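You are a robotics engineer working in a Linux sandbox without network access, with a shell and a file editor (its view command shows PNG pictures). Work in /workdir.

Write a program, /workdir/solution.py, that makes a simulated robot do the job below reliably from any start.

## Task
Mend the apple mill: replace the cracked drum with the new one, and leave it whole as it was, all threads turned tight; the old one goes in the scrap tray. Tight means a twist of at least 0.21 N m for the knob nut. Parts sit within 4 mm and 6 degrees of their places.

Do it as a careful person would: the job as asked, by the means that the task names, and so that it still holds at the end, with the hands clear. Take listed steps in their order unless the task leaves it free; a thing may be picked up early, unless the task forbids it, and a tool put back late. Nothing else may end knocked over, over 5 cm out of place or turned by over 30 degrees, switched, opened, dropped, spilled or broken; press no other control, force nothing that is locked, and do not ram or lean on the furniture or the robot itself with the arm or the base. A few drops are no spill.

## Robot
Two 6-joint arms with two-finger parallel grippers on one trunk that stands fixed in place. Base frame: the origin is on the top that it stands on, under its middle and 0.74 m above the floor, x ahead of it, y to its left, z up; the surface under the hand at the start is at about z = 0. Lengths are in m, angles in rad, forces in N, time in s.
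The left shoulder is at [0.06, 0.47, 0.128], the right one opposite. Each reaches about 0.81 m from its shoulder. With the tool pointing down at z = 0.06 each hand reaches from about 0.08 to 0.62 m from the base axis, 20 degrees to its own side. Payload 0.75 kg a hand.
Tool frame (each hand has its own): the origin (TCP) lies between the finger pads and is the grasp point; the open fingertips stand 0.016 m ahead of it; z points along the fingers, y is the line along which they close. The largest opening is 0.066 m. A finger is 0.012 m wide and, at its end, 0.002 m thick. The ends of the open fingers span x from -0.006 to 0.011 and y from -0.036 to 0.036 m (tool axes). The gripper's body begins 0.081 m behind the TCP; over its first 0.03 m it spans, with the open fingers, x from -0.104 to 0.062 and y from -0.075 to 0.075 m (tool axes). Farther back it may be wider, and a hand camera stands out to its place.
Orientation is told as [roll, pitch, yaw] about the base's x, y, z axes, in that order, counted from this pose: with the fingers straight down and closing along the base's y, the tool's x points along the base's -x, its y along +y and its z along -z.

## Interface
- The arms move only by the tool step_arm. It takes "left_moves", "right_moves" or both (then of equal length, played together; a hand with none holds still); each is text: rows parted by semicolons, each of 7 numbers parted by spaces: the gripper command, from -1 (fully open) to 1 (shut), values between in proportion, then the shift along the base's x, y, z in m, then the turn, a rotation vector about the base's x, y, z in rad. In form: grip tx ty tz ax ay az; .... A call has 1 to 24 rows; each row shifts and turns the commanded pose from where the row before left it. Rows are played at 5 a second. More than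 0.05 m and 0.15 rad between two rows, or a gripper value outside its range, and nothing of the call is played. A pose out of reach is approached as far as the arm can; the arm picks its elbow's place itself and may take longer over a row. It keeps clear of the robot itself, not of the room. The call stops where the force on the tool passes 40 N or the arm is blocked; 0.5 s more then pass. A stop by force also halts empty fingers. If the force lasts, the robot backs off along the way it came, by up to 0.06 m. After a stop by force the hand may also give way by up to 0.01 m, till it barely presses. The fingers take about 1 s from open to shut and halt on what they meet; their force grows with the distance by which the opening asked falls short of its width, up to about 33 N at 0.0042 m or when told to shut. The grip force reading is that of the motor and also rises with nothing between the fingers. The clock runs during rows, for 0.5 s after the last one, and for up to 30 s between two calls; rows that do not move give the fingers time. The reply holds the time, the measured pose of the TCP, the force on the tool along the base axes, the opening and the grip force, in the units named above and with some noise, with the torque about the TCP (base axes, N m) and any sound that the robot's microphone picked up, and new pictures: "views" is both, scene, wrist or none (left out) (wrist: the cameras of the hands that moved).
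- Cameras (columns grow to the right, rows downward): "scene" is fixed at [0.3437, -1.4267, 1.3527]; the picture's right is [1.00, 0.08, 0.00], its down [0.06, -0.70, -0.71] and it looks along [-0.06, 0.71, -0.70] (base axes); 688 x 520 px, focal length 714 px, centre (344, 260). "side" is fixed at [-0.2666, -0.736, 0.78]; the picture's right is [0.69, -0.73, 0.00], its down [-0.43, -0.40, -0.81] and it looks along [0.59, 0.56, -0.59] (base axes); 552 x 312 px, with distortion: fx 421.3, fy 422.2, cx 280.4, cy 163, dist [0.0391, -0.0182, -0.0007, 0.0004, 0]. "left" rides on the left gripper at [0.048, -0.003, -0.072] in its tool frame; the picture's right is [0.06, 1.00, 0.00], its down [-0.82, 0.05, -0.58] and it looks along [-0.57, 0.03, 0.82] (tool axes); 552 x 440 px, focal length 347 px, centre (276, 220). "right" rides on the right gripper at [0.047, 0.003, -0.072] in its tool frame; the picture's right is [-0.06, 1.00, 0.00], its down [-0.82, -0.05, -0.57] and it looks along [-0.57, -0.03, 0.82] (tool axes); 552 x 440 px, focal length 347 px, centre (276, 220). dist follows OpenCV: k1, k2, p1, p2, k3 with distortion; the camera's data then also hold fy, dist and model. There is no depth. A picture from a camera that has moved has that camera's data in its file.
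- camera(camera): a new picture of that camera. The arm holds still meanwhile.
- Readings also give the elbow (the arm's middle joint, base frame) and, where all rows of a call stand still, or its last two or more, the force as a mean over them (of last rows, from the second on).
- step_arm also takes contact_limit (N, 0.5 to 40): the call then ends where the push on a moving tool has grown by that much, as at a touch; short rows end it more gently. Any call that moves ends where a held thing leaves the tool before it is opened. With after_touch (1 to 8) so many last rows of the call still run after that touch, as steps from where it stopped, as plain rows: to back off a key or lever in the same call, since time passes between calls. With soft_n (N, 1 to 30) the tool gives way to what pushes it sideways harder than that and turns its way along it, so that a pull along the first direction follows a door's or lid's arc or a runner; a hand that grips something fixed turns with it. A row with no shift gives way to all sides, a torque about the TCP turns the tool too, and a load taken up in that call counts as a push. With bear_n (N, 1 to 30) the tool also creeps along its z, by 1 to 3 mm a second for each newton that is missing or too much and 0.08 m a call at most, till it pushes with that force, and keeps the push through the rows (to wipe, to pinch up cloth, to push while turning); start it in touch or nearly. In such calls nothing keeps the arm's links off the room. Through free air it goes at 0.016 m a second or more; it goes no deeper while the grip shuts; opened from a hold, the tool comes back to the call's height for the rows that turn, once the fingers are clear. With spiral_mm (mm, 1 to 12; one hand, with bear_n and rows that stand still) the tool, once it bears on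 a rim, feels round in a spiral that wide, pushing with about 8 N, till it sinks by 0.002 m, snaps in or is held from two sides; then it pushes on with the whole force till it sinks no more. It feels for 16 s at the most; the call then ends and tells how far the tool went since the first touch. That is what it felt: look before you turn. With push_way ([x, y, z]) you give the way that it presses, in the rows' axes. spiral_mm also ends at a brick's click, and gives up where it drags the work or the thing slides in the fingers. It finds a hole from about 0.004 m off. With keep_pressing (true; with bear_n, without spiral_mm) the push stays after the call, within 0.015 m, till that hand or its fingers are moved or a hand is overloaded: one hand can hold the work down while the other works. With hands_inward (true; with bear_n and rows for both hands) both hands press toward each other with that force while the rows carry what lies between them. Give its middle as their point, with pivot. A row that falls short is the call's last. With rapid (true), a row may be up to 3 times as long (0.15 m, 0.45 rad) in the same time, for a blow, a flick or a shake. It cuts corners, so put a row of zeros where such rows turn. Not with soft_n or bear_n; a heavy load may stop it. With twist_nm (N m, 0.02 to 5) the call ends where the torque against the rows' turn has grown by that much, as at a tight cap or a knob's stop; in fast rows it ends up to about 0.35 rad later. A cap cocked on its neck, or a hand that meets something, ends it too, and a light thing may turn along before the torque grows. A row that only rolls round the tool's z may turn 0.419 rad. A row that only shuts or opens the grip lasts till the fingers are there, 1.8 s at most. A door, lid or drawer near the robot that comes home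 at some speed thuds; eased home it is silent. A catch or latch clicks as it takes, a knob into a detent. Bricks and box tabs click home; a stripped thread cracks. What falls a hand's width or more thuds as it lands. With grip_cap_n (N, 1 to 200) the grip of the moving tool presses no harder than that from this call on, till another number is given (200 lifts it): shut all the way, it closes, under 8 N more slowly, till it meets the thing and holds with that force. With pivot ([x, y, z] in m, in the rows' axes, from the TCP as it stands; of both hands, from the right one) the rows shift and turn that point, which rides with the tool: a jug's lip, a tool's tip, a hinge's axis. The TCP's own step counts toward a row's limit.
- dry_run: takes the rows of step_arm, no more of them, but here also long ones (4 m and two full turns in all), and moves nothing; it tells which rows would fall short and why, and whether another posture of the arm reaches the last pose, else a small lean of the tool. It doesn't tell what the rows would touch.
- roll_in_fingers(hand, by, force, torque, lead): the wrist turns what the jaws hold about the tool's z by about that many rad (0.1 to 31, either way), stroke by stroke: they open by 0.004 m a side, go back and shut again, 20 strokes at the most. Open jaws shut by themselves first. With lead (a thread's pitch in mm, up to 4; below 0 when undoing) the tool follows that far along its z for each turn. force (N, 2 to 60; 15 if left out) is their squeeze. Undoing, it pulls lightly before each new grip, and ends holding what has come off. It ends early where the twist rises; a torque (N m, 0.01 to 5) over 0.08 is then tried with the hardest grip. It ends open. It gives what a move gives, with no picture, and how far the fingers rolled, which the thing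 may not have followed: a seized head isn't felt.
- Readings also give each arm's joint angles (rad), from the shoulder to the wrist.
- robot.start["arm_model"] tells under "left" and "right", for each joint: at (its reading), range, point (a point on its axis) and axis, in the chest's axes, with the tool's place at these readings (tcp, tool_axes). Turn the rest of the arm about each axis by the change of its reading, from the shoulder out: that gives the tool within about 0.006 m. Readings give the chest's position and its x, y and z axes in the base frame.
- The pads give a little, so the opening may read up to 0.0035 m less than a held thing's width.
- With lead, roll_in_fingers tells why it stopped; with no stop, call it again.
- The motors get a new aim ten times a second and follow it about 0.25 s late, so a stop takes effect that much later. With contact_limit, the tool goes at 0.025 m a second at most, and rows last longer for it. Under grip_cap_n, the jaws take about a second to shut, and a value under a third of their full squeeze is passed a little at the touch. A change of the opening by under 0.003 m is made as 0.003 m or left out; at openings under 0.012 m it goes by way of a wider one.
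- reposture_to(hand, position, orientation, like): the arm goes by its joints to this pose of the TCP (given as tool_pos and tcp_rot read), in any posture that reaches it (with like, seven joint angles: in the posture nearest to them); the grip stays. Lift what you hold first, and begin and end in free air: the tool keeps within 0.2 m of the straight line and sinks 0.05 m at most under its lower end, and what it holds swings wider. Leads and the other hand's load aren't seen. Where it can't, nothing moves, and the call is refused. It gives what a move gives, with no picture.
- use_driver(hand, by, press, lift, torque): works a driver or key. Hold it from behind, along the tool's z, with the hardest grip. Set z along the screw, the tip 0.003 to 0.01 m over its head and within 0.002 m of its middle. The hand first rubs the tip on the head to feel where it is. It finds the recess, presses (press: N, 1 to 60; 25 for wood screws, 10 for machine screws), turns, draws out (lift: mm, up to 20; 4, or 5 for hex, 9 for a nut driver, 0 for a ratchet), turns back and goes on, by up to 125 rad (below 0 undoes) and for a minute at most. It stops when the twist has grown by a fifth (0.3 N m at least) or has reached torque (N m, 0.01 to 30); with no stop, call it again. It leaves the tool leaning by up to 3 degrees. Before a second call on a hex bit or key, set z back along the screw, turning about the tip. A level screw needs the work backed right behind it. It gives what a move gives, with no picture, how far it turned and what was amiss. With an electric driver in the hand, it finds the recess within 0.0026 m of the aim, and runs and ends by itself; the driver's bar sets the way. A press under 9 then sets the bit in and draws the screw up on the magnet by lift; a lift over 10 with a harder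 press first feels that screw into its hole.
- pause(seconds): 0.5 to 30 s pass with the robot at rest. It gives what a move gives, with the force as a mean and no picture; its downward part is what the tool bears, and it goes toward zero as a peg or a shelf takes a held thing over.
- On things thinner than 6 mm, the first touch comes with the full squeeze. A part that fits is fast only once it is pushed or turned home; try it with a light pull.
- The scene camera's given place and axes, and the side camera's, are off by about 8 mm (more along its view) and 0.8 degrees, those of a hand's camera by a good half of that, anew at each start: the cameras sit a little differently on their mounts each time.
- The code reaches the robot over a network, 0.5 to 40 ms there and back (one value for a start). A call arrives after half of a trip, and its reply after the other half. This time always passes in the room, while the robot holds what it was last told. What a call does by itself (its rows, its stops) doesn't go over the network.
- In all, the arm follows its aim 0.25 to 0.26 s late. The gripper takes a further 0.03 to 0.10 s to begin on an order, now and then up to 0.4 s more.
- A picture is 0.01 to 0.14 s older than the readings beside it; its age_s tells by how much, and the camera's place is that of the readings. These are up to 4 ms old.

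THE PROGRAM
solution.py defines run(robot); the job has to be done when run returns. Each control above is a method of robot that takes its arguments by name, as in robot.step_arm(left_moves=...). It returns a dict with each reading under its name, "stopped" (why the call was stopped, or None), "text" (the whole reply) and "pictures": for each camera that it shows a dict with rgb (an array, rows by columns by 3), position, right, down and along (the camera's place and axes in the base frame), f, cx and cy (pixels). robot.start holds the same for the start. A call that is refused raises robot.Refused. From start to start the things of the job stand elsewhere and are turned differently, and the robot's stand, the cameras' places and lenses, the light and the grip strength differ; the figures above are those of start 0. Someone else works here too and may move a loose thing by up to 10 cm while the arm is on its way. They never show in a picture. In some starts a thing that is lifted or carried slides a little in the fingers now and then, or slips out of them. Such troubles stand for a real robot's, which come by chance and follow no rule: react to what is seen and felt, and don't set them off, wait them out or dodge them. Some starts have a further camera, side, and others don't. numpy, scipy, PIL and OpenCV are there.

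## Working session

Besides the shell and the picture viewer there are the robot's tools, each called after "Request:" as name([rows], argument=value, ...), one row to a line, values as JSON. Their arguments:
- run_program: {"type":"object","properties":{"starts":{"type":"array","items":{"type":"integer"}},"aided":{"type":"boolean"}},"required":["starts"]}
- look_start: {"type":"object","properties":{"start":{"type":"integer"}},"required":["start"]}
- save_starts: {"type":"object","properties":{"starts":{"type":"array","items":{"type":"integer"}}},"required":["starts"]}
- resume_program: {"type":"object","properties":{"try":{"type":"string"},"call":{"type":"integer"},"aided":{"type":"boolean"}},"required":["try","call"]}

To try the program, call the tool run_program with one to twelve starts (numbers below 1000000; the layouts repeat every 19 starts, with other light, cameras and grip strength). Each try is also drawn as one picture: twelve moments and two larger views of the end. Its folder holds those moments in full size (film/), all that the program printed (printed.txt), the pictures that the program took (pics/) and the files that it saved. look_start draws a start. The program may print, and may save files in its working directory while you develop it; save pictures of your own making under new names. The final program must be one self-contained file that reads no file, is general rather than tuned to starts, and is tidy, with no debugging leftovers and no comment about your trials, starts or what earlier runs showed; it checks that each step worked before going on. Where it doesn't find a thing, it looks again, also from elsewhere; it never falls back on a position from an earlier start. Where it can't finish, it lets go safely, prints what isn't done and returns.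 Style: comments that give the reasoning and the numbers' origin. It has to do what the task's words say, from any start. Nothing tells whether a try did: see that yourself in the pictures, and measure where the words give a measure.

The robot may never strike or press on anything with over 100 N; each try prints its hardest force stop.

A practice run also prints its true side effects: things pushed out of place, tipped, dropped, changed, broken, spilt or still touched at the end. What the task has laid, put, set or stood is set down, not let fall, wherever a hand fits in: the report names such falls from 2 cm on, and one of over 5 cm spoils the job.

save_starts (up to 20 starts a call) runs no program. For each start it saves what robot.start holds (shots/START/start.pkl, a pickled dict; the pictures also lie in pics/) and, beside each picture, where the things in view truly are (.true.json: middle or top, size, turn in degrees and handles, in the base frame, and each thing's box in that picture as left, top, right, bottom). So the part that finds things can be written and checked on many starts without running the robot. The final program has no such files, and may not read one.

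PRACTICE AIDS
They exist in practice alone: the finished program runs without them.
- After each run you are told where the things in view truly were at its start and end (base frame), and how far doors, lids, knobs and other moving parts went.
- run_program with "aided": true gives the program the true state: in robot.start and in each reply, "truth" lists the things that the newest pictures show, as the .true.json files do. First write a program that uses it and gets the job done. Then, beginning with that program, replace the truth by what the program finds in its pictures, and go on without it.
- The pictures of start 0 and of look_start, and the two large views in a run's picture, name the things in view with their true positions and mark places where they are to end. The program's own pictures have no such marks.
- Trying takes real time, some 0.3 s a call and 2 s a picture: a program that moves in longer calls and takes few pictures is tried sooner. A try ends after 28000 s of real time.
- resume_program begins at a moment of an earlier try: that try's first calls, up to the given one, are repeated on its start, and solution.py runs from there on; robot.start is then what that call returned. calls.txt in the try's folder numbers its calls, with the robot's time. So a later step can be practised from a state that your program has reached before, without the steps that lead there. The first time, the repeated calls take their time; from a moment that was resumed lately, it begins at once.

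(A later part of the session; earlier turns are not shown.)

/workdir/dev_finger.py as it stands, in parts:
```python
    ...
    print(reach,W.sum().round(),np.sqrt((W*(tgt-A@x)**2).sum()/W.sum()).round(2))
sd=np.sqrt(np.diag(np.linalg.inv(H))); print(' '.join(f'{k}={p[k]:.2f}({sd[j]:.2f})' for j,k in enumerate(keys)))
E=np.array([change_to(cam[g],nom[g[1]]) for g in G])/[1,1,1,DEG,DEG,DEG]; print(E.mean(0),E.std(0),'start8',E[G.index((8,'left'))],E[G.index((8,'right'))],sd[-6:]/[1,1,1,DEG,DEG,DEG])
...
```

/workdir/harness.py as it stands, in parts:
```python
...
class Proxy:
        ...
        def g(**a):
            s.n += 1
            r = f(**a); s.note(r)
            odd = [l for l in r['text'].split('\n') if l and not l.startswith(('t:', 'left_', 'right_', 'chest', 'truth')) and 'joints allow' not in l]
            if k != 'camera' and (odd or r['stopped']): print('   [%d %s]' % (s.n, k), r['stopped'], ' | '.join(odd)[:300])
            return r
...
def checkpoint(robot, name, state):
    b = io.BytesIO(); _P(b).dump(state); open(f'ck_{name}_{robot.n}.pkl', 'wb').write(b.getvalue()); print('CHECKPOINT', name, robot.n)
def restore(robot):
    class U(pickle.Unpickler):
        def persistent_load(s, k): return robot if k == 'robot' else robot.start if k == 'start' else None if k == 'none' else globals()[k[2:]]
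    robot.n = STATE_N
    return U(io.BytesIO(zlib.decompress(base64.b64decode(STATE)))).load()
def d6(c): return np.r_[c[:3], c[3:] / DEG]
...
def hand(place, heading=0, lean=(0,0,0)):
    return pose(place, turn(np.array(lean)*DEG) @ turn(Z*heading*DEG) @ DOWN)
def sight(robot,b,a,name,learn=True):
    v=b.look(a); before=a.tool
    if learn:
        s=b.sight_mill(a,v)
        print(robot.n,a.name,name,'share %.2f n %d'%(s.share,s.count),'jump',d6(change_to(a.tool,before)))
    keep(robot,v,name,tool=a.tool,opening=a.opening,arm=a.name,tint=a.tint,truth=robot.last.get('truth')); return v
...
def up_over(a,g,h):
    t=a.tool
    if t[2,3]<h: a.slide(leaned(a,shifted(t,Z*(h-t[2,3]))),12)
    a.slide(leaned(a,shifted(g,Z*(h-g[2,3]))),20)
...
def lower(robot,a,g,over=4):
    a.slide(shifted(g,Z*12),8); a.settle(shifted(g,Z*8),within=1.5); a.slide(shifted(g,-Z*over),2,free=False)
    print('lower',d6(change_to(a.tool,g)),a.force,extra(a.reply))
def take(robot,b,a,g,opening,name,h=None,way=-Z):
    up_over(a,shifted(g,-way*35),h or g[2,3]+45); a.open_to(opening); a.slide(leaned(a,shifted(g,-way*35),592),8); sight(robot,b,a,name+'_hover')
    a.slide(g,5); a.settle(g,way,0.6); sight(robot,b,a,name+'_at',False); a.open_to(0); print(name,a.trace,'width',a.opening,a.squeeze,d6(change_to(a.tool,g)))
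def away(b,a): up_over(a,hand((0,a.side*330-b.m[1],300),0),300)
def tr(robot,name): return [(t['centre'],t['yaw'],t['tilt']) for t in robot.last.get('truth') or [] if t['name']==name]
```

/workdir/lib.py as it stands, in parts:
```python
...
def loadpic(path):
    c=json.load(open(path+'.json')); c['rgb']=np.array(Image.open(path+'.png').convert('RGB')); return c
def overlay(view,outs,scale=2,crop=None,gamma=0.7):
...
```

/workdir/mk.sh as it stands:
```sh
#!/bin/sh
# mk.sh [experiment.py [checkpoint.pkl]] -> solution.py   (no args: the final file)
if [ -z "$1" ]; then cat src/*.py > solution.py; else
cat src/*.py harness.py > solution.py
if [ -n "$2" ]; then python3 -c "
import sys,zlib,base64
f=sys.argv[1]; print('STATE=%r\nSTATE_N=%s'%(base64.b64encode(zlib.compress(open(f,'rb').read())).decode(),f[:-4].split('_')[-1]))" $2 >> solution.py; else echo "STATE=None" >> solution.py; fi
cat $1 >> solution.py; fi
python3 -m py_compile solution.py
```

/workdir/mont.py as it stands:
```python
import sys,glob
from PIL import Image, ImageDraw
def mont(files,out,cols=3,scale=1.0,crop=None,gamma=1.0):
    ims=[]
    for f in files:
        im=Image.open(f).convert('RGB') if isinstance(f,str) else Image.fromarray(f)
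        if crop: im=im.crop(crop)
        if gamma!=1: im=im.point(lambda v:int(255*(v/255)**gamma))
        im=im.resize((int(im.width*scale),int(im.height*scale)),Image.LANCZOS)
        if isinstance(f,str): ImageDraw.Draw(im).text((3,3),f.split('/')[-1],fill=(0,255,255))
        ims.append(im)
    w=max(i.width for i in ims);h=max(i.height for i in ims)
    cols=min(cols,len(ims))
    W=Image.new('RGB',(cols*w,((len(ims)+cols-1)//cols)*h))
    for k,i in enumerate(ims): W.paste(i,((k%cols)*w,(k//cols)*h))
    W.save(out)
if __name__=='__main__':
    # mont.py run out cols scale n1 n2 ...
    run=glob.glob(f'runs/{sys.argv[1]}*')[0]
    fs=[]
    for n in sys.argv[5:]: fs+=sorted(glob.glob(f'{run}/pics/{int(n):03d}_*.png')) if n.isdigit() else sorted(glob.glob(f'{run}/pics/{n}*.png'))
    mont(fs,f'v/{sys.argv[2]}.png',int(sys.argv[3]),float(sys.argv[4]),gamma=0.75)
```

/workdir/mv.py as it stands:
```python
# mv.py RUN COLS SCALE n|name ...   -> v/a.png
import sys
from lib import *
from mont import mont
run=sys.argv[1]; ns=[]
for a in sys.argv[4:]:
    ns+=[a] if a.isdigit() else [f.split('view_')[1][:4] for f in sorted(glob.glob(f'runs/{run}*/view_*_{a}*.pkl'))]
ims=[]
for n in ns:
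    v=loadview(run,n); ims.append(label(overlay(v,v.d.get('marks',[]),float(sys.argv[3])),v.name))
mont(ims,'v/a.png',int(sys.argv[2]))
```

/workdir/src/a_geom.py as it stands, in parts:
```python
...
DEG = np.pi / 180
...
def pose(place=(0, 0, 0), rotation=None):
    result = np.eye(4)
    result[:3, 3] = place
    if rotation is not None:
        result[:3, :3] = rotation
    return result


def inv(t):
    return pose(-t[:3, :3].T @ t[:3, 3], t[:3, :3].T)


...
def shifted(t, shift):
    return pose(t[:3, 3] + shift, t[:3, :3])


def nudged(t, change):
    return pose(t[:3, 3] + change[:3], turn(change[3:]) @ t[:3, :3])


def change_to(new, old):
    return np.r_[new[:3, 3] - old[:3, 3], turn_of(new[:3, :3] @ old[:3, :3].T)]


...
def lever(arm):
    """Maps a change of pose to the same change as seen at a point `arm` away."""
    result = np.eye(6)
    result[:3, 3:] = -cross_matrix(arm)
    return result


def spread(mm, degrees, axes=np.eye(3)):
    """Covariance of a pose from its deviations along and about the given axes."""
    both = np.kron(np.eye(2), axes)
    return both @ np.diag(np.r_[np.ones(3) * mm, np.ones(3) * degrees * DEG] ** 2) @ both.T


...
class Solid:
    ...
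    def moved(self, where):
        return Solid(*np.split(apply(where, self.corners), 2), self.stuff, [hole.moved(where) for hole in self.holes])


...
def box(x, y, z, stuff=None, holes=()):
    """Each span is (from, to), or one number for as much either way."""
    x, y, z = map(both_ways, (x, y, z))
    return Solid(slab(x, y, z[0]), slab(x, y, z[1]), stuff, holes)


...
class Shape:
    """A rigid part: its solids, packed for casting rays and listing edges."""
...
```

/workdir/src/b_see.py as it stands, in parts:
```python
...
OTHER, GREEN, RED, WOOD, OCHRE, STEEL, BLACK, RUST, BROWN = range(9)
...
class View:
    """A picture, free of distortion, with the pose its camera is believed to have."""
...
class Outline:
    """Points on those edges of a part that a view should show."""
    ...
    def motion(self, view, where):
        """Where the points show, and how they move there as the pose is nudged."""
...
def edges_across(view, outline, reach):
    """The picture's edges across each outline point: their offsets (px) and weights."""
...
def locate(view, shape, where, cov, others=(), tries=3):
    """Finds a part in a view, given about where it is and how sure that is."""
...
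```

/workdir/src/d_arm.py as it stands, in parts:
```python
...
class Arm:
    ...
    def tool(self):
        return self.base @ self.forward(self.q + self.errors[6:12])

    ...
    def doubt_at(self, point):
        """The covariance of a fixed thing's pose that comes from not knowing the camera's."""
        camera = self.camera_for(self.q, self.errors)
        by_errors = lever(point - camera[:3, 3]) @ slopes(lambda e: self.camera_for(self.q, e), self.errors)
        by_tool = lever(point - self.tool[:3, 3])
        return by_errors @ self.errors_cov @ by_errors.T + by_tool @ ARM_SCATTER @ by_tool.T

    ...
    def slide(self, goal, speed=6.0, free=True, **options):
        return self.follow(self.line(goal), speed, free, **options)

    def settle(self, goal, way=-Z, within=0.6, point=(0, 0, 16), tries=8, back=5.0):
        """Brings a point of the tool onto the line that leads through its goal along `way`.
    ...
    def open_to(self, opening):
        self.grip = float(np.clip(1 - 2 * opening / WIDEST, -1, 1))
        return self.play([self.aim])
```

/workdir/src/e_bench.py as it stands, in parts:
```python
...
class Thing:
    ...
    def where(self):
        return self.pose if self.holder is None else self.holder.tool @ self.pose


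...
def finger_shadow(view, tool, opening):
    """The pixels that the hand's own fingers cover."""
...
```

View /workdir/v/a.png

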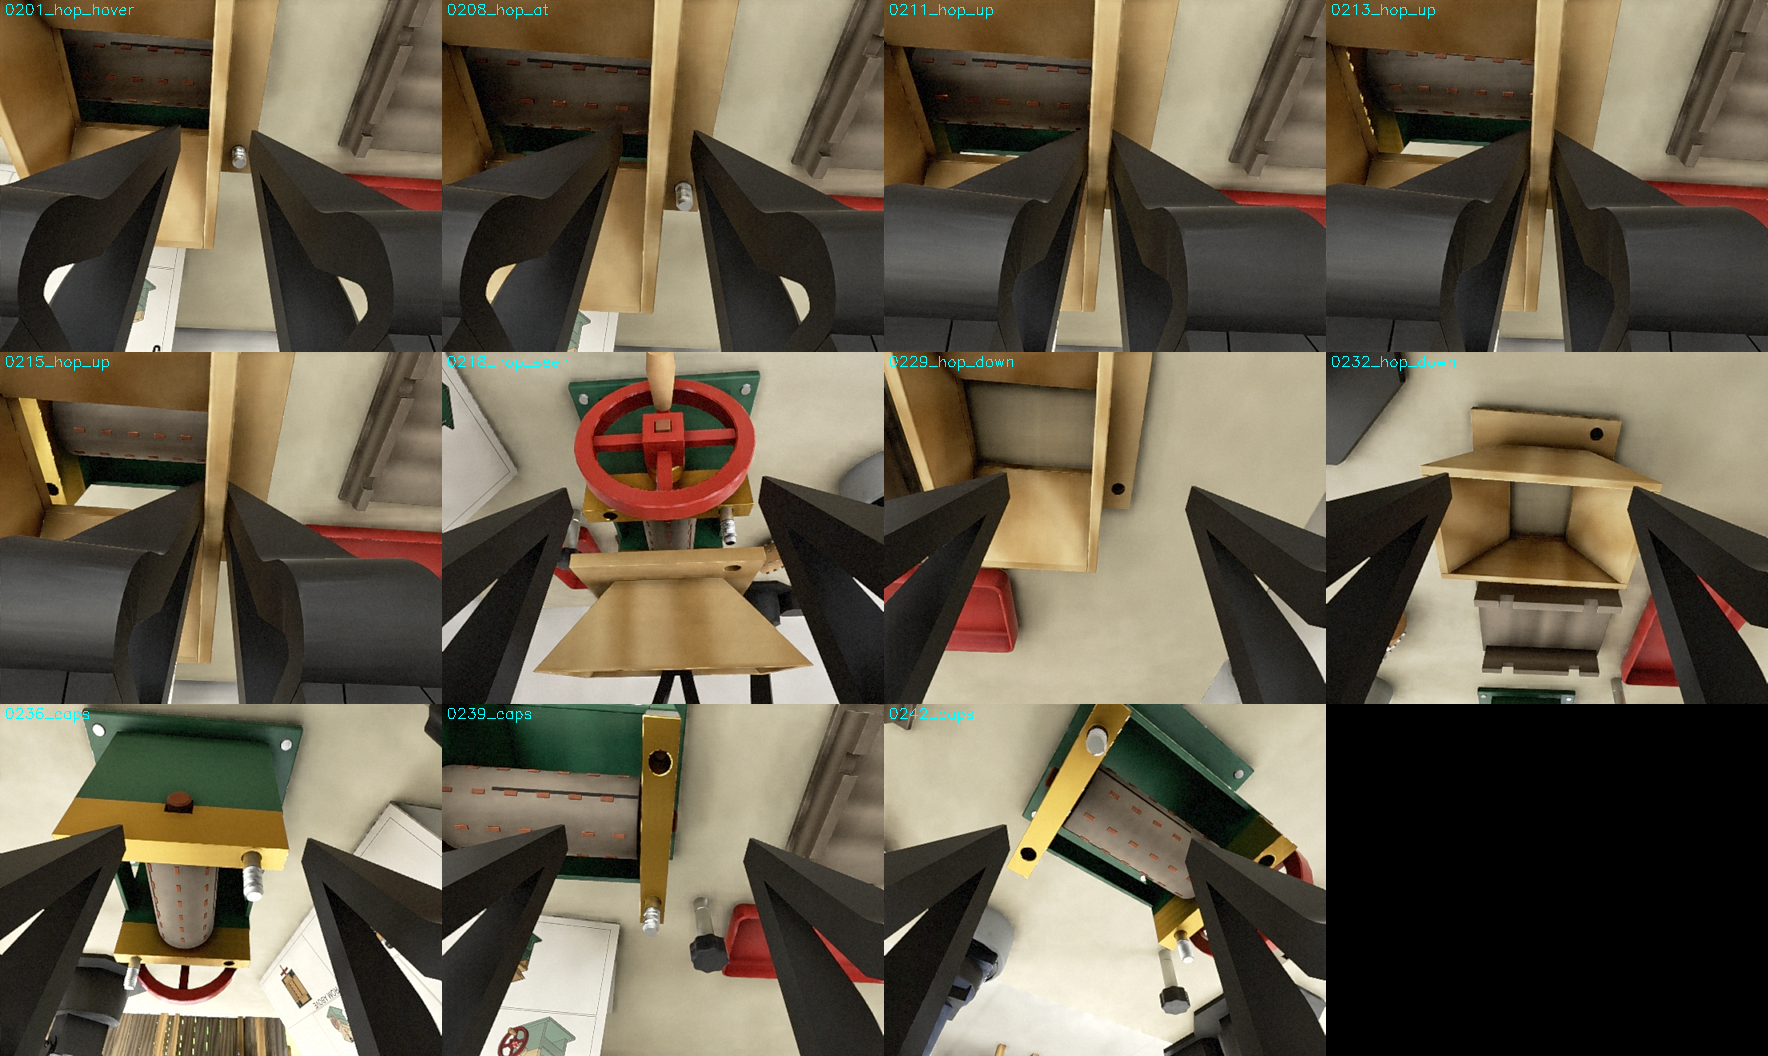

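```bash
cd /workdir
cat dev_dims.py; cat dev_model.py | head -30
```

```text
from dev_model import *
from mont import mont
import sys
init={'030_right':[8.7,0.8,2.04,-4.86,-3.96,1.61],'043_left':[-1.15,3.19,5.23,-0.22,-0.97,-0.43],'045_left':[1.86,-1.31,7.58,1.07,-0.78,-1.26],'032_right':[2.79,2.1,-6.94,-3.37,-4.64,0.58],'034_right':[0.2,7.81,-10.89,-4.62,-3.26,-0.08],'038_right':[6.14,-1.5,-2.85,-3.08,-3.82,2.5],'024_right':[8.09,-2.28,0.53,-5.26,-3.14,2.83],'026_right':[8.09,-2.28,0.53,-5.26,-3.14,2.83]}
views=[]
def mask(v,h):
    m=np.zeros(v.blind.shape,np.uint8)
    polys={'right':[[(0,220),(156,164),(168,201),(88,440),(0,440)],[(552,188),(400,149),(391,188),(494,440),(552,440)]],'left':[[(0,200),(154,145),(162,182),(50,440),(0,440)],[(552,232),(382,162),(372,198),(450,440),(552,440)]]}[h]
    for p in polys: cv2.fillPoly(m,[np.array(p)],1)
    v.blind=m>0
for k,d in init.items():
    v=View(loadpic('runs/002_start8/pics/'+k)); v.camera=shifted(nudged(v.told,np.r_[d[:3],np.radians(d[3:])]),(-255,60,0)); v.h=k[4:]; mask(v,v.h); views.append(v)
S=model(P0)
t=time.time(); outs=[Outline(v,S,np.eye(4)) for v in views]; print(time.time()-t,[len(o.points) for o in outs])
def ba(views,p,model,reaches,fixed=(),where=np.eye(4),sig=3):
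    keys=[k for k in p if k not in fixed]; p0=dict(p)
    for reach in reaches:
        S=model(p); dE=[(model({**p,k:p[k]+.01}).edges-S.edges)/.01 for k in keys]
        n=len(keys); N=n+6*len(views); data=[]
        for i,v in enumerate(views):
            o=Outline(v,S,where,gap=3); px,J=o.motion(v,where); Jn=np.einsum('ni,nij->nj',o.normals,J)
            off,w=edges_across(v,o,reach)
            A=np.zeros((len(px),N)); A[:,n+6*i:n+6*i+6]=Jn
            for j,d in enumerate(dE): A[:,j]=(Jn[:,:3]*(d[o.edge,0]*(1-o.part[:,None])+d[o.edge,1]*o.part[:,None])).sum(1)
            data.append((A,off,w))
        A,off,w=(np.vstack(a) for a in zip(*data)); x=np.zeros(N)
        pr=np.r_[np.full(n,1/sig**2),np.tile([1e-2]*3+[400]*3,len(views))]; mu=np.r_[[p0[k]-p[k] for k in keys],np.zeros(6*len(views))]
        for s in np.geomspace(reach/2,0.6,12):
            r=off-(A@x)[:,None]; g=w*np.exp(-.5*(r/s)**2); W=g.sum(1)/(g.sum(1)+0.1); tgt=(g*off).sum(1)/(g.sum(1)+1e-9)
            H=(A.T*W)@A/s**2/4+np.diag(pr); x=np.linalg.solve(H,(A.T*W)@tgt/s**2/4+pr*mu)
        p={**p,**{k:p[k]+x[j] for j,k in enumerate(keys)}}
        for i,v in enumerate(views): v.camera=where@inv(nudged(where,x[n+6*i:n+6*i+6]))@v.camera
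        print(reach,'inl',W.mean().round(2),'rms',np.sqrt((W*(tgt-A@x)**2).sum()/W.sum()).round(2))
    sd=np.sqrt(np.diag(np.linalg.inv(H)))
    print(' '.join(f'{k}={p[k]:.1f}'+('?' if sd[j]>0.5 else '') for j,k in enumerate(keys)))
    return p
if __name__=='__main__':
    ba(views,P0,model,[10,8,6],fixed=list(P0))
    p=ba(views,P0,model,[8,6,4,4,3,3],fixed=['hz','py'])
    S=model(p); pickle.dump((p,[v.camera for v in views]),open('dims0.pkl','wb'))
    mont([overlay(v,[Outline(v,S,np.eye(4),gap=4)],2,(130,10,440,400)) for v in [views[i] for i in (0,1,2,3,5,7)]],'v/a.png',3)
# parametric models, for measuring dimensions only
from lib import *
P0=dict(bx=75,by=74,bz=4,ox=66,oy=64,orad=3.5,oz=2,wx=52,wy0=51,wy1=65,cbz0=47,cbz1=75,cbx=52,cbi=46,
 nw=7,nz=83,cw=7,cz=97,px=52,py=68,pz=126,hy=45.5,hx=72,hz=174,fbx=32,ihx=66,ihy=41,ibx=26,iby=41,tx=26,ty=41,
 nr=8,nhr=15.5,nhz=188,ntz=206,wr=50,wi=41,wa=-97,wb=-87,hub=11,ha=-101,hb=-81,sw=3.5,sa=-95,sb=-89,sq=4.5,sqe=-103,hz0=50,hr=6,he=-127,
 rr=12,ra=-79,rb=-66,jr=6,je=69,dr=21,da=-47,db=47,sqs=-80)
def model(p):
    g=type('G',(),p)
    frame=[box(g.bx,g.by,(0,g.bz),GREEN)]
    for s in (-1,1):
        y=tuple(sorted((s*g.wy0,s*g.wy1)))
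        frame.append(box(g.wx,y,(g.bz,90),GREEN,[box(g.nw,y,(g.nz,90))]))
        frame.append(box(tuple(sorted((s*g.cbi,s*g.cbx))),g.wy0,(g.cbz0,g.cbz1),GREEN))
        for t in (-1,1): frame.append(rod(Z,(g.bz,g.bz+g.oz),g.orad,STEEL,at=(s*g.ox,t*g.oy,0),facets=12))
    caps=[box(52,y,(90,118),OCHRE,[box(g.cw,y,(90,g.cz))]) for y in ((-65,-51),(51,65))]
    hop=[box(g.px,g.py,(118,g.pz),WOOD,[box(g.tx,g.ty,(118,g.pz))]),
         Solid(slab((-g.fbx,g.fbx),(-g.hy,g.hy),g.pz),slab((-g.hx,g.hx),(-g.hy,g.hy),g.hz),WOOD,[Solid(slab((-g.ibx,g.ibx),(-g.iby,g.iby),g.pz),slab((-g.ihx,g.ihx),(-g.ihy,g.ihy),g.hz))])]
    nuts=[]
    for s in (-1,1):
        nuts+=[rod(Z,(126,g.nhz),g.nr,STEEL,at=(36*s,58*s,0)),rod(Z,(g.nhz,g.ntz),g.nhr,BLACK,at=(36*s,58*s,0))]
    c=(0,0,90)
    wheel=[rod(Y,(g.wa,g.wb),g.wr,RED,[rod(Y,(g.wa,g.wb),g.wi,at=c,facets=32)],at=c,facets=32),box(g.hub,(g.ha,g.hb),(90-g.hub,90+g.hub),RED),
           box(42,(g.sa,g.sb),(90-g.sw,90+g.sw),RED),box(g.sw,(g.sa,g.sb),(48,132),RED),rod(Y,(g.he,g.wa),g.hr,WOOD,at=(0,0,g.hz0))]
    ring=[rod(Y,(g.ra,g.rb),g.rr,OCHRE,at=(0,0,89.2))]
    drum=[box(g.sq,(g.sqe,g.sqs),(90-g.sq,90+g.sq),RUST),rod(Y,(g.sqs,g.je),g.jr,RUST,at=c),rod(Y,(g.da,g.db),g.dr,RUST,at=c)]
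    return Shape(*frame,*caps,*hop,*nuts,*wheel,*ring,*drum)
```

```bash
cd /workdir && cat > meas.py <<'E'
# parametric bundle adjustment: model(g) -> list of solids (world); views get cameras adjusted
from lib import *
from mont import mont
def ba(views,p,model,reaches,fixed=(),sig=3,cam=(10,3),centre=(0,0,0),quiet=False,creases=True):
    keys=[k for k in p if k not in fixed]; p0=dict(p); I=np.eye(4); C=pose(centre)
    mk=lambda p:Shape(*[s.moved(inv(C)) for s in model(type('G',(),p))],creases=creases)
    acc=np.zeros((len(views),6))
    for reach in reaches:
        S=mk(p); dE=[(mk({**p,k:p[k]+.01}).edges-S.edges)/.01 for k in keys]
        n=len(keys); N=n+6*len(views); data=[]
        for i,v in enumerate(views):
            o=Outline(v,S,C,getattr(v,'others',()),gap=3); px,J=o.motion(v,C); Jn=np.einsum('ni,nij->nj',o.normals,J)
            if not len(px): continue
            off,w=edges_across(v,o,reach)
            A=np.zeros((len(px),N)); A[:,n+6*i:n+6*i+6]=Jn
            for j,d in enumerate(dE): A[:,j]=(Jn[:,:3]*(d[o.edge,0]*(1-o.part[:,None])+d[o.edge,1]*o.part[:,None])).sum(1)
            data.append((A,off,w))
        A,off,w=(np.vstack(a) for a in zip(*data)); x=np.zeros(N)
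        pr=np.r_[np.full(n,1/sig**2),np.tile([1/cam[0]**2]*3+[1/(cam[1]*DEG)**2]*3,len(views))]; mu=np.r_[[p0[k]-p[k] for k in keys],-acc.ravel()]
        for s in np.geomspace(reach/2,0.6,12):
            r=off-(A@x)[:,None]; g=w*np.exp(-.5*(r/s)**2); W=g.sum(1)/(g.sum(1)+0.1); tgt=(g*off).sum(1)/(g.sum(1)+1e-9)
            H=(A.T*W)@A/s**2/4+np.diag(pr); x=np.linalg.solve(H,(A.T*W)@tgt/s**2/4+pr*mu)
        p={**p,**{k:p[k]+x[j] for j,k in enumerate(keys)}}; acc+=x[n:].reshape(-1,6)
        for i,v in enumerate(views): v.camera=C@inv(nudged(C,x[n+6*i:n+6*i+6]))@v.camera
    print('inl',W.mean().round(2),'rms',np.sqrt((W*(tgt-A@x)**2).sum()/W.sum()).round(2))
    sd=np.sqrt(np.diag(np.linalg.inv(H)))
    if not quiet: print(' '.join(f'{k}={p[k]:.2f}'+('?' if sd[j]>0.3 else '') for j,k in enumerate(keys)))
    ba.acc=acc
    return p
def show(views,p,model,cols=3,scale=1.2,crop=None,out='v/a.png',gamma=.6):
    S=Shape(*model(type('G',(),p)))
    mont([overlay(v,[Outline(v,S,np.eye(4),getattr(v,'others',()),gap=5)],scale,crop,gamma) for v in views],out,cols)
def oldview(k,run='002_start8'):
    v=View(loadpic(f'runs/{run}/pics/'+k)); h=k[4:]; s=1 if h=='left' else -1
    mount=pose((47.6,-2.9*s,-71.7),np.array([[.06*s,-.8166,-.574],[.9982,.049*s,.0347*s],[0,-.5751,.8181]]))
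    v.camera=mount; m=finger_shadow(v,np.eye(4),66); v.blind=cv2.dilate(m.astype(np.uint8),np.ones((25,25)))>0; v.camera=v.told
    return v
E
cat > t.py <<'E'
from meas import *
def model(g): return [box(50,37,(0,18),BROWN,[box((g.sx0,g.sx1),(g.sy0,g.sy1),(g.sz,18)),box((g.px0,g.px1),(g.py0,g.py1),(g.pz,18))])]
p=dict(sx0=-35,sx1=35,sy0=-30,sy1=-16,sz=4,px0=-7,px1=7,py0=8,py1=31,pz=14)
S=Shape(*model(type('G',(),p))); views=[]
for k in ('017_right','019_right','022_right'):
    v=oldview(k); W=pose((230,-322,0)); A=lever(W[:3,3]-v.camera[:3,3])
    s=locate(v,S,W,A@spread(7,3.5)@A.T); print(s.share); v.camera=inv(s.pose)@v.camera; views.append(v)
p=ba(views,p,model,[10,8,6,4,3,3],sig=5); show(views,p,model,crop=(100,0,460,330),scale=1.6)
E
python3 t.py
```

```text
0.7470908709387032
0.6518519887178992
0.7108557980184044
inl 0.87 rms 0.25
sx0=-33.90 sx1=34.03 sy0=-33.90 sy1=-21.22 sz=18.14 px0=-7.07 px1=6.97 py0=7.30 py1=32.22 pz=14.58
```

View /workdir/v/a.png

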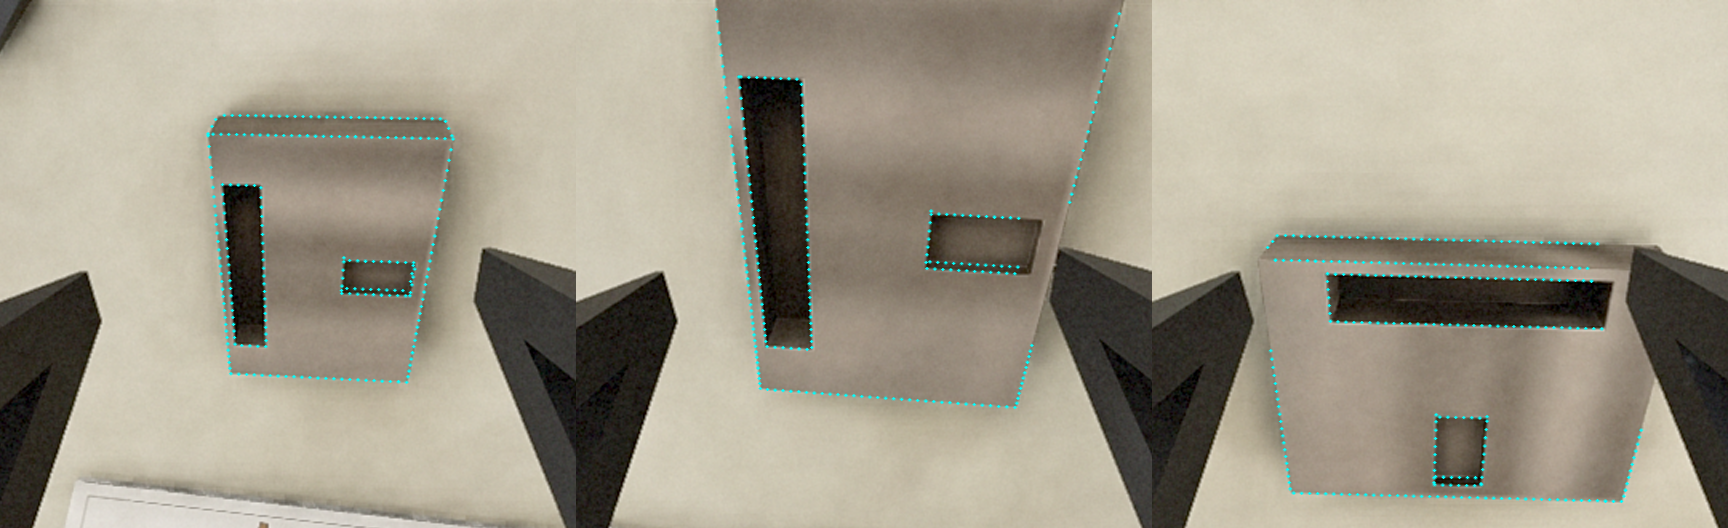

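```bash
cd /workdir && cat >> src/c_parts.py <<'E'


BLOCK = Shape(box(50, 37, (0, 18), BROWN, [box(34, (-33.9, -21.2), (4, 18)), box(7, (7.3, 32.2), (14.6, 18))]))
E
cat >> harness.py <<'E'
def spot_thing(robot,b,a,v,shape,where,own):
    s=locate(v,shape,where,own+2*a.doubt_at(where[:3,3])); print('  spot share %.2f n %d'%(s.share,s.count),d6(change_to(s.pose,where))); return s.pose
E
cat > exp4.py <<'E'
def run(robot):
    robot=Proxy(robot); b=restore(robot); L,R=b.arms
    R.slide(hand((-25,-262,150),0),25); v=sight(robot,b,R,'block',False); b.block=spot_thing(robot,b,R,v,BLOCK,pose((-25,-262,0)),spread((3,3,0),(0,0,2)))
    g=hand((-2,-91.2,139),0)
    take(robot,b,R,g,30,'wheel',200)
    for dy in (6,14,22,32):
        R.slide(shifted(g,-Y*dy),2,free=False); sight(robot,b,R,'wheel_out',False); print(dy,d6(change_to(R.tool,g)),R.force,R.torque,R.opening,tr(robot,'handwheel'),tr(robot,'cracked drum'))
    L.slide(hand((0,170,250),-90,(-20,0,0)),25); L.slide(hand((0,-10,190),-90,(-25,0,0)),10); sight(robot,b,L,'wheel_seen'); away(b,L)
    p=b.block@hand((-2,-27.55,54.7+49),0); R.slide(shifted(p,Z*35),15); R.slide(shifted(p,Z*22),5); R.settle(shifted(p,Z*18),within=.4,point=(0,0,95)); sight(robot,b,R,'wheel_over',False)
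    for dz in (12,8,4,0,-3):
        R.slide(shifted(p,Z*dz),2,free=False); print(dz,d6(change_to(R.tool,p)),R.force,R.torque)
        if R.tool[2,3]-p[2,3]-dz>3: break
    sight(robot,b,R,'wheel_in',False); print(tr(robot,'handwheel'))
    checkpoint(robot,'wheelin',b)
E
./mk.sh exp4.py runs/015_start8/ck_hopper_245.pkl
```

```text
(no output)
```

Request:
resume_program(try="015_start8", call=245, aided=true)

```text
start 8: the program ran to its end; ended at 563 s after 38 calls; force stops 0; side effects: mill wheel is still touched; picture: runs/016_start8/film.png
truly, at the start (base frame, m): new drum middle [0.064, 0.144, 0.024], turned -124.0 degrees; spacer ring middle [0.255, -0.133, 0.089], turned 90.0 degrees; handwheel middle [0.255, -0.164, 0.09], turned 90.0 degrees; bearing cap middle [0.255, -0.002, 0.104], turned -90.0 degrees; bearing cap middle [0.255, -0.118, 0.104], turned -90.0 degrees; wooden hopper middle [0.255, -0.06, 0.146], turned -90.0 degrees; knob nut middle [0.291, -0.002, 0.166], turned -90.0 degrees; knob nut middle [0.219, -0.118, 0.166], turned -90.0 degrees; cracked drum middle [0.255, -0.077, 0.09], turned -90.0 degrees; scrap tray inside top [0.43, 0.2, 0.004], turned -90.0 degrees; drum stand middle [0.27, 0.19, 0.018], turned -90.0 degrees; leaflet middle [0.495, -0.257, 0.133], turned -95.0 degrees; scrap tray middle [0.43, 0.2, 0.013], turned -90.0 degrees; slotted block middle [0.23, -0.322, 0.009], turned -90.0 degrees
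truly, at the end (base frame, m): new drum middle [0.064, 0.144, 0.024], turned -124.0 degrees; spacer ring middle [0.255, -0.133, 0.089], turned 180.0 degrees; handwheel middle [0.23, -0.363, 0.055], turned -61.0 degrees; bearing cap middle [0.255, -0.002, 0.104], turned -90.0 degrees; bearing cap middle [0.255, -0.118, 0.104], turned -90.0 degrees; wooden hopper middle [0.256, 0.347, 0.028], turned -90.0 degrees; knob nut middle [0.385, 0.05, 0.04], turned 134.0 degrees; knob nut middle [0.103, -0.23, 0.04], turned -4.0 degrees; cracked drum middle [0.255, -0.077, 0.09], turned -90.0 degrees; scrap tray inside top [0.43, 0.2, 0.004], turned -90.0 degrees; slotted block middle [0.23, -0.323, 0.009], turned -90.0 degrees; leaflet middle [0.495, -0.257, 0.133], turned -95.0 degrees; drum stand middle [0.27, 0.19, 0.018], turned -90.0 degrees; scrap tray middle [0.43, 0.2, 0.013], turned -90.0 degrees
  spot share 0.80 n 131 [-1.  -0.3  0.3  0.3  0.2  0.2]
252 right wheel_hover share 0.71 n 141 jump [ 0.1 -0.3 -0.2 -0.   0.  -0.1]
wheel ['0.7/0.1/0.3w', '1.0/-1.4/0.5w', '0.5/-2.1/0.5', '0.5/-1.2/0.2'] width 11.299999999999999 29.8 [-0.7  0.9 -1.7 -0.  -0.1 -0. ]
6 [-0.4 -6.1 -1.6 -0.2  0.1  0. ] [ 3.9  6.7 -2.2] [ 0.  -0.1 -0. ] 11.299999999999999 [([0.255, -0.171, 0.09], -114.0, 90)] [([0.255, -0.077, 0.09], -90.0, 0)]
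14 [ -0.8 -14.3  -1.   -0.2   0.3   0.1] [ 5.6  8.  -0.6] [-0.2  0.1  0. ] 11.299999999999999 [([0.255, -0.179, 0.09], -121.0, 90)] [([0.255, -0.077, 0.09], -90.0, 2)]
22 [ -0.6 -22.7  -1.2  -0.3   0.    0.2] [ 4.9  6.5 -0.6] [-0.1  0.2 -0. ] 11.299999999999999 [([0.255, -0.187, 0.09], -94.0, 89)] [([0.255, -0.077, 0.09], -90.0, 4)]
32 [ -1.2 -32.4  -0.9  -0.2  -0.   -0.2] [ 4.3  6.8 -0.7] [-0.2  0.1  0. ] 11.299999999999999 [([0.254, -0.197, 0.09], -90.0, 90)] [([0.255, -0.077, 0.09], -90.0, 4)]
269 left wheel_seen share 0.54 n 164 jump [ 0.5 -1.  -0.8 -0.1  0.2  0. ]
12 [-0.3 -0.2 11.4 -0.   0.1 -0. ] [0.1 0.  1.8] [-0.2  0.2  0.1]
8 [-0.1  0.2  7.6  0.   0.1 -0. ] [-0.6  0.9  1.6] [-0.2  0.2  0. ]
4 [-0.5 -0.6  3.4 -0.1 -0.1 -0.1] [1.  0.6 2.4] [-0.1  0.3 -0. ]
0 [-0.1 -0.6 -0.1 -0.1 -0.2 -0.1] [0.1 0.4 1.8] [-0.1  0.2  0. ]
-3 [ 0.2  0.3 -1.1  0.1 -0.2 -0.1] [-4.2 -1.6 14.1] [-0.3  0.2  0. ]
[([0.23, -0.363, 0.055], -61.0, 89)]
CHECKPOINT wheelin 283
```

```bash
cd /workdir && python3 mv.py 016 5 0.7 wheel block
```

```text
(no output)
```

View /workdir/v/a.png

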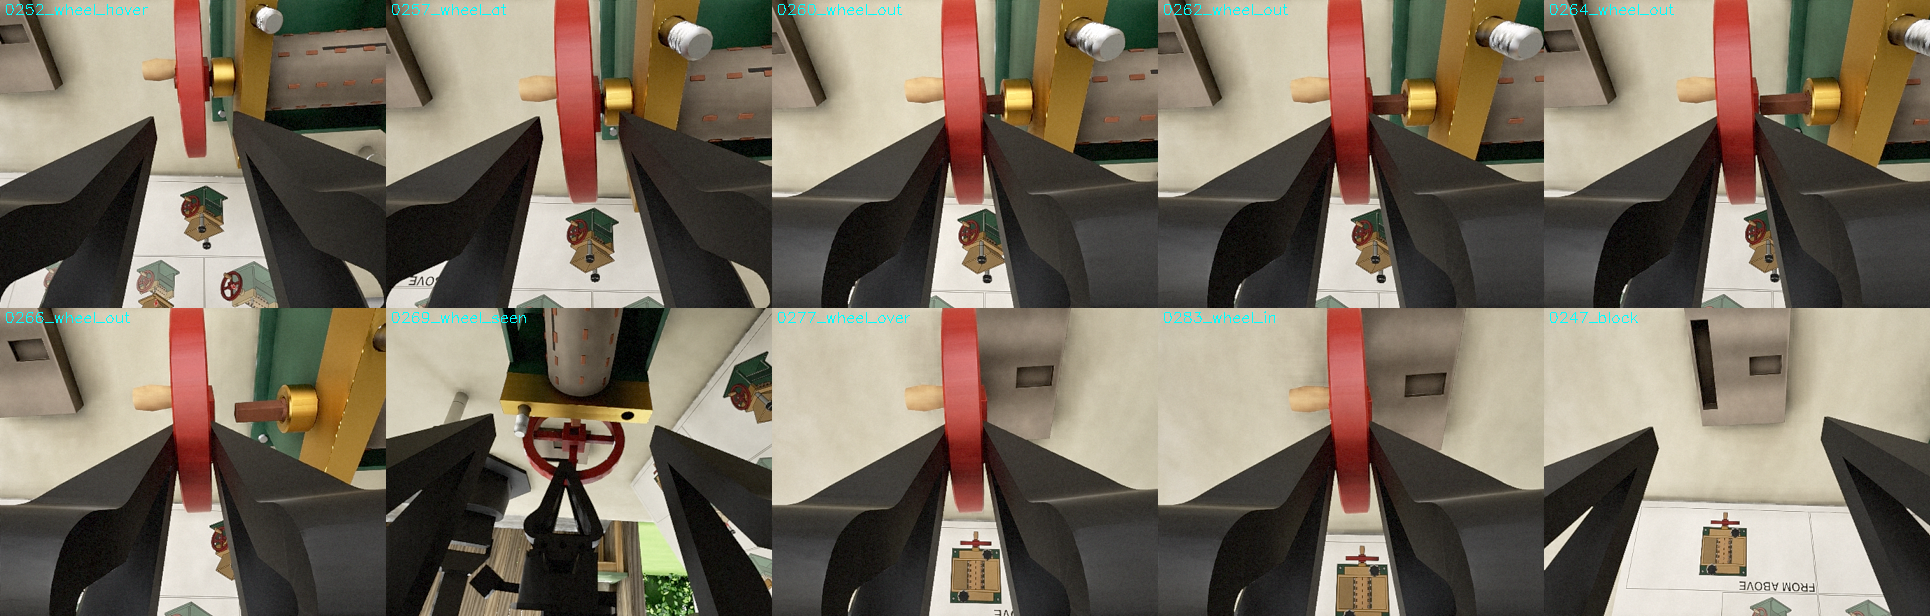

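```bash
cd /workdir
cat > exp4.py <<'E'
def run(robot):
    robot=Proxy(robot); b=restore(robot); L,R=b.arms
    R.slide(shifted(R.tool,Z*.5),2,free=False); R.open_to(24); R.slide(shifted(R.tool,Z*45),6); R.open_to(66); sight(robot,b,R,'wheel_down',False); print(tr(robot,'handwheel'))
    b.wheel.pose=b.block@pose((0,-27.55,54.7))
    for p,h,l in (((-25,-245,130),-90,(-20,0,0)),((-15,-335,130),80,(20,0,0))):
        up_over(R,hand(p,h,l),160); R.slide(hand(p,h,l),10); sight(robot,b,R,'wheel_face',False)
    grasp=hand((0,0,0),90,(20,0,0))@pose((1,0,-11))
    g=shifted(grasp,(0,-72.6,89))
    up_over(R,g,190); R.slide(hand((0,-125,130),90,(30,0,0)),10); sight(robot,b,R,'ring_front')
    take(robot,b,R,g,38,'ring',140,g[:3,2])
    for dy in (6,14,26,44):
        R.slide(shifted(g,-Y*dy),2,free=False); sight(robot,b,R,'ring_out',False); print(dy,d6(change_to(R.tool,g)),R.force,R.torque,R.opening,tr(robot,'spacer ring'),tr(robot,'cracked drum'))
    p=b.block@shifted(grasp,(0,19.75,27.7)); R.slide(shifted(R.tool,-Y*20),10); R.slide(shifted(p,Z*40),15); sight(robot,b,R,'ring_over',False)
    lower(robot,R,p,2); R.open_to(34); R.slide(shifted(p,-p[:3,2]*40),6); sight(robot,b,R,'ring_down',False); print(tr(robot,'spacer ring'),tr(robot,'handwheel'))
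    b.ring.pose=b.block@pose((0,19.75,27.7))
    checkpoint(robot,'ring',b)
E
./mk.sh exp4.py runs/016_start8/ck_wheelin_283.pkl
```

```text
(no output)
```

Request:
resume_program(try="016_start8", call=283, aided=true)

```text
start 8: the program ran to its end; ended at 635 s after 43 calls; force stops 0; side effects: none; picture: runs/017_start8/film.png
truly, at the start (base frame, m): new drum middle [0.064, 0.144, 0.024], turned -124.0 degrees; spacer ring middle [0.255, -0.133, 0.089], turned 90.0 degrees; handwheel middle [0.255, -0.164, 0.09], turned 90.0 degrees; bearing cap middle [0.255, -0.002, 0.104], turned -90.0 degrees; bearing cap middle [0.255, -0.118, 0.104], turned -90.0 degrees; wooden hopper middle [0.255, -0.06, 0.146], turned -90.0 degrees; knob nut middle [0.291, -0.002, 0.166], turned -90.0 degrees; knob nut middle [0.219, -0.118, 0.166], turned -90.0 degrees; cracked drum middle [0.255, -0.077, 0.09], turned -90.0 degrees; scrap tray inside top [0.43, 0.2, 0.004], turned -90.0 degrees; drum stand middle [0.27, 0.19, 0.018], turned -90.0 degrees; leaflet middle [0.495, -0.257, 0.133], turned -95.0 degrees; scrap tray middle [0.43, 0.2, 0.013], turned -90.0 degrees; slotted block middle [0.23, -0.322, 0.009], turned -90.0 degrees
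truly, at the end (base frame, m): new drum middle [0.064, 0.144, 0.024], turned -124.0 degrees; spacer ring middle [0.23, -0.305, 0.027], turned -180.0 degrees; handwheel middle [0.23, -0.37, 0.054], turned 89.0 degrees; bearing cap middle [0.255, -0.002, 0.104], turned -90.0 degrees; bearing cap middle [0.255, -0.118, 0.104], turned -90.0 degrees; wooden hopper middle [0.256, 0.347, 0.028], turned -90.0 degrees; knob nut middle [0.385, 0.05, 0.04], turned 134.0 degrees; knob nut middle [0.103, -0.23, 0.04], turned -4.0 degrees; cracked drum middle [0.255, -0.077, 0.09], turned -90.0 degrees; scrap tray inside top [0.43, 0.2, 0.004], turned -90.0 degrees; slotted block middle [0.23, -0.326, 0.009], turned -90.0 degrees; leaflet middle [0.495, -0.257, 0.133], turned -95.0 degrees; drum stand middle [0.27, 0.19, 0.018], turned -90.0 degrees; scrap tray middle [0.43, 0.2, 0.013], turned -90.0 degrees
[([0.23, -0.364, 0.054], 3.0, 90)]
301 right ring_front share 0.80 n 434 jump [ 0.   0.1  0.3 -0.   0.1  0. ]
306 right ring_hover share 0.84 n 443 jump [-0.1  0.3  0.2 -0.  -0.   0. ]
ring ['0.3/-0.4/0.4'] width 22.700000000000003 30.2 [-0.7  0.4 -1.3  0.1 -0.1  0.3]
6 [ 0.1 -5.7 -0.7 -0.2  0.3 -0.1] [ 5.3  7.2 -2.4] [ 0.1 -0.2 -0. ] 22.700000000000003 [([0.255, -0.139, 0.09], -177.0, 90)] [([0.255, -0.077, 0.09], -90.0, 4)]
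14 [ -0.7 -13.3  -0.   -0.   -0.1  -0.4] [ 4.1  6.  -1.7] [-0.1  0.1 -0. ] 22.700000000000003 [([0.254, -0.146, 0.091], -179.0, 90)] [([0.255, -0.077, 0.09], -90.0, 4)]
26 [ -0.7 -26.1   0.3   0.1   0.   -0.2] [ 4.6  6.2 -2.5] [ 0.1 -0.2 -0.1] 22.700000000000003 [([0.254, -0.159, 0.091], -179.0, 90)] [([0.255, -0.077, 0.09], -90.0, 4)]
44 [  0.  -44.2   0.4   0.    0.2  -0.2] [ 4.1  6.3 -3.1] [ 0.1 -0.2 -0.1] 22.700000000000003 [([0.255, -0.177, 0.091], -179.0, 90)] [([0.255, -0.077, 0.09], -90.0, 4)]
lower [ 0.5  0.5 -0.8  0.2  0.1  0.1] [-1.5  0.2  9.6] {'t': 631.2}
[([0.23, -0.305, 0.027], -180.0, 90)] [([0.23, -0.37, 0.054], 89.0, 94)]
CHECKPOINT ring 326
```

```bash
cd /workdir && python3 mv.py 017 4 0.8 wheel ring
```

```text
(no output)
```

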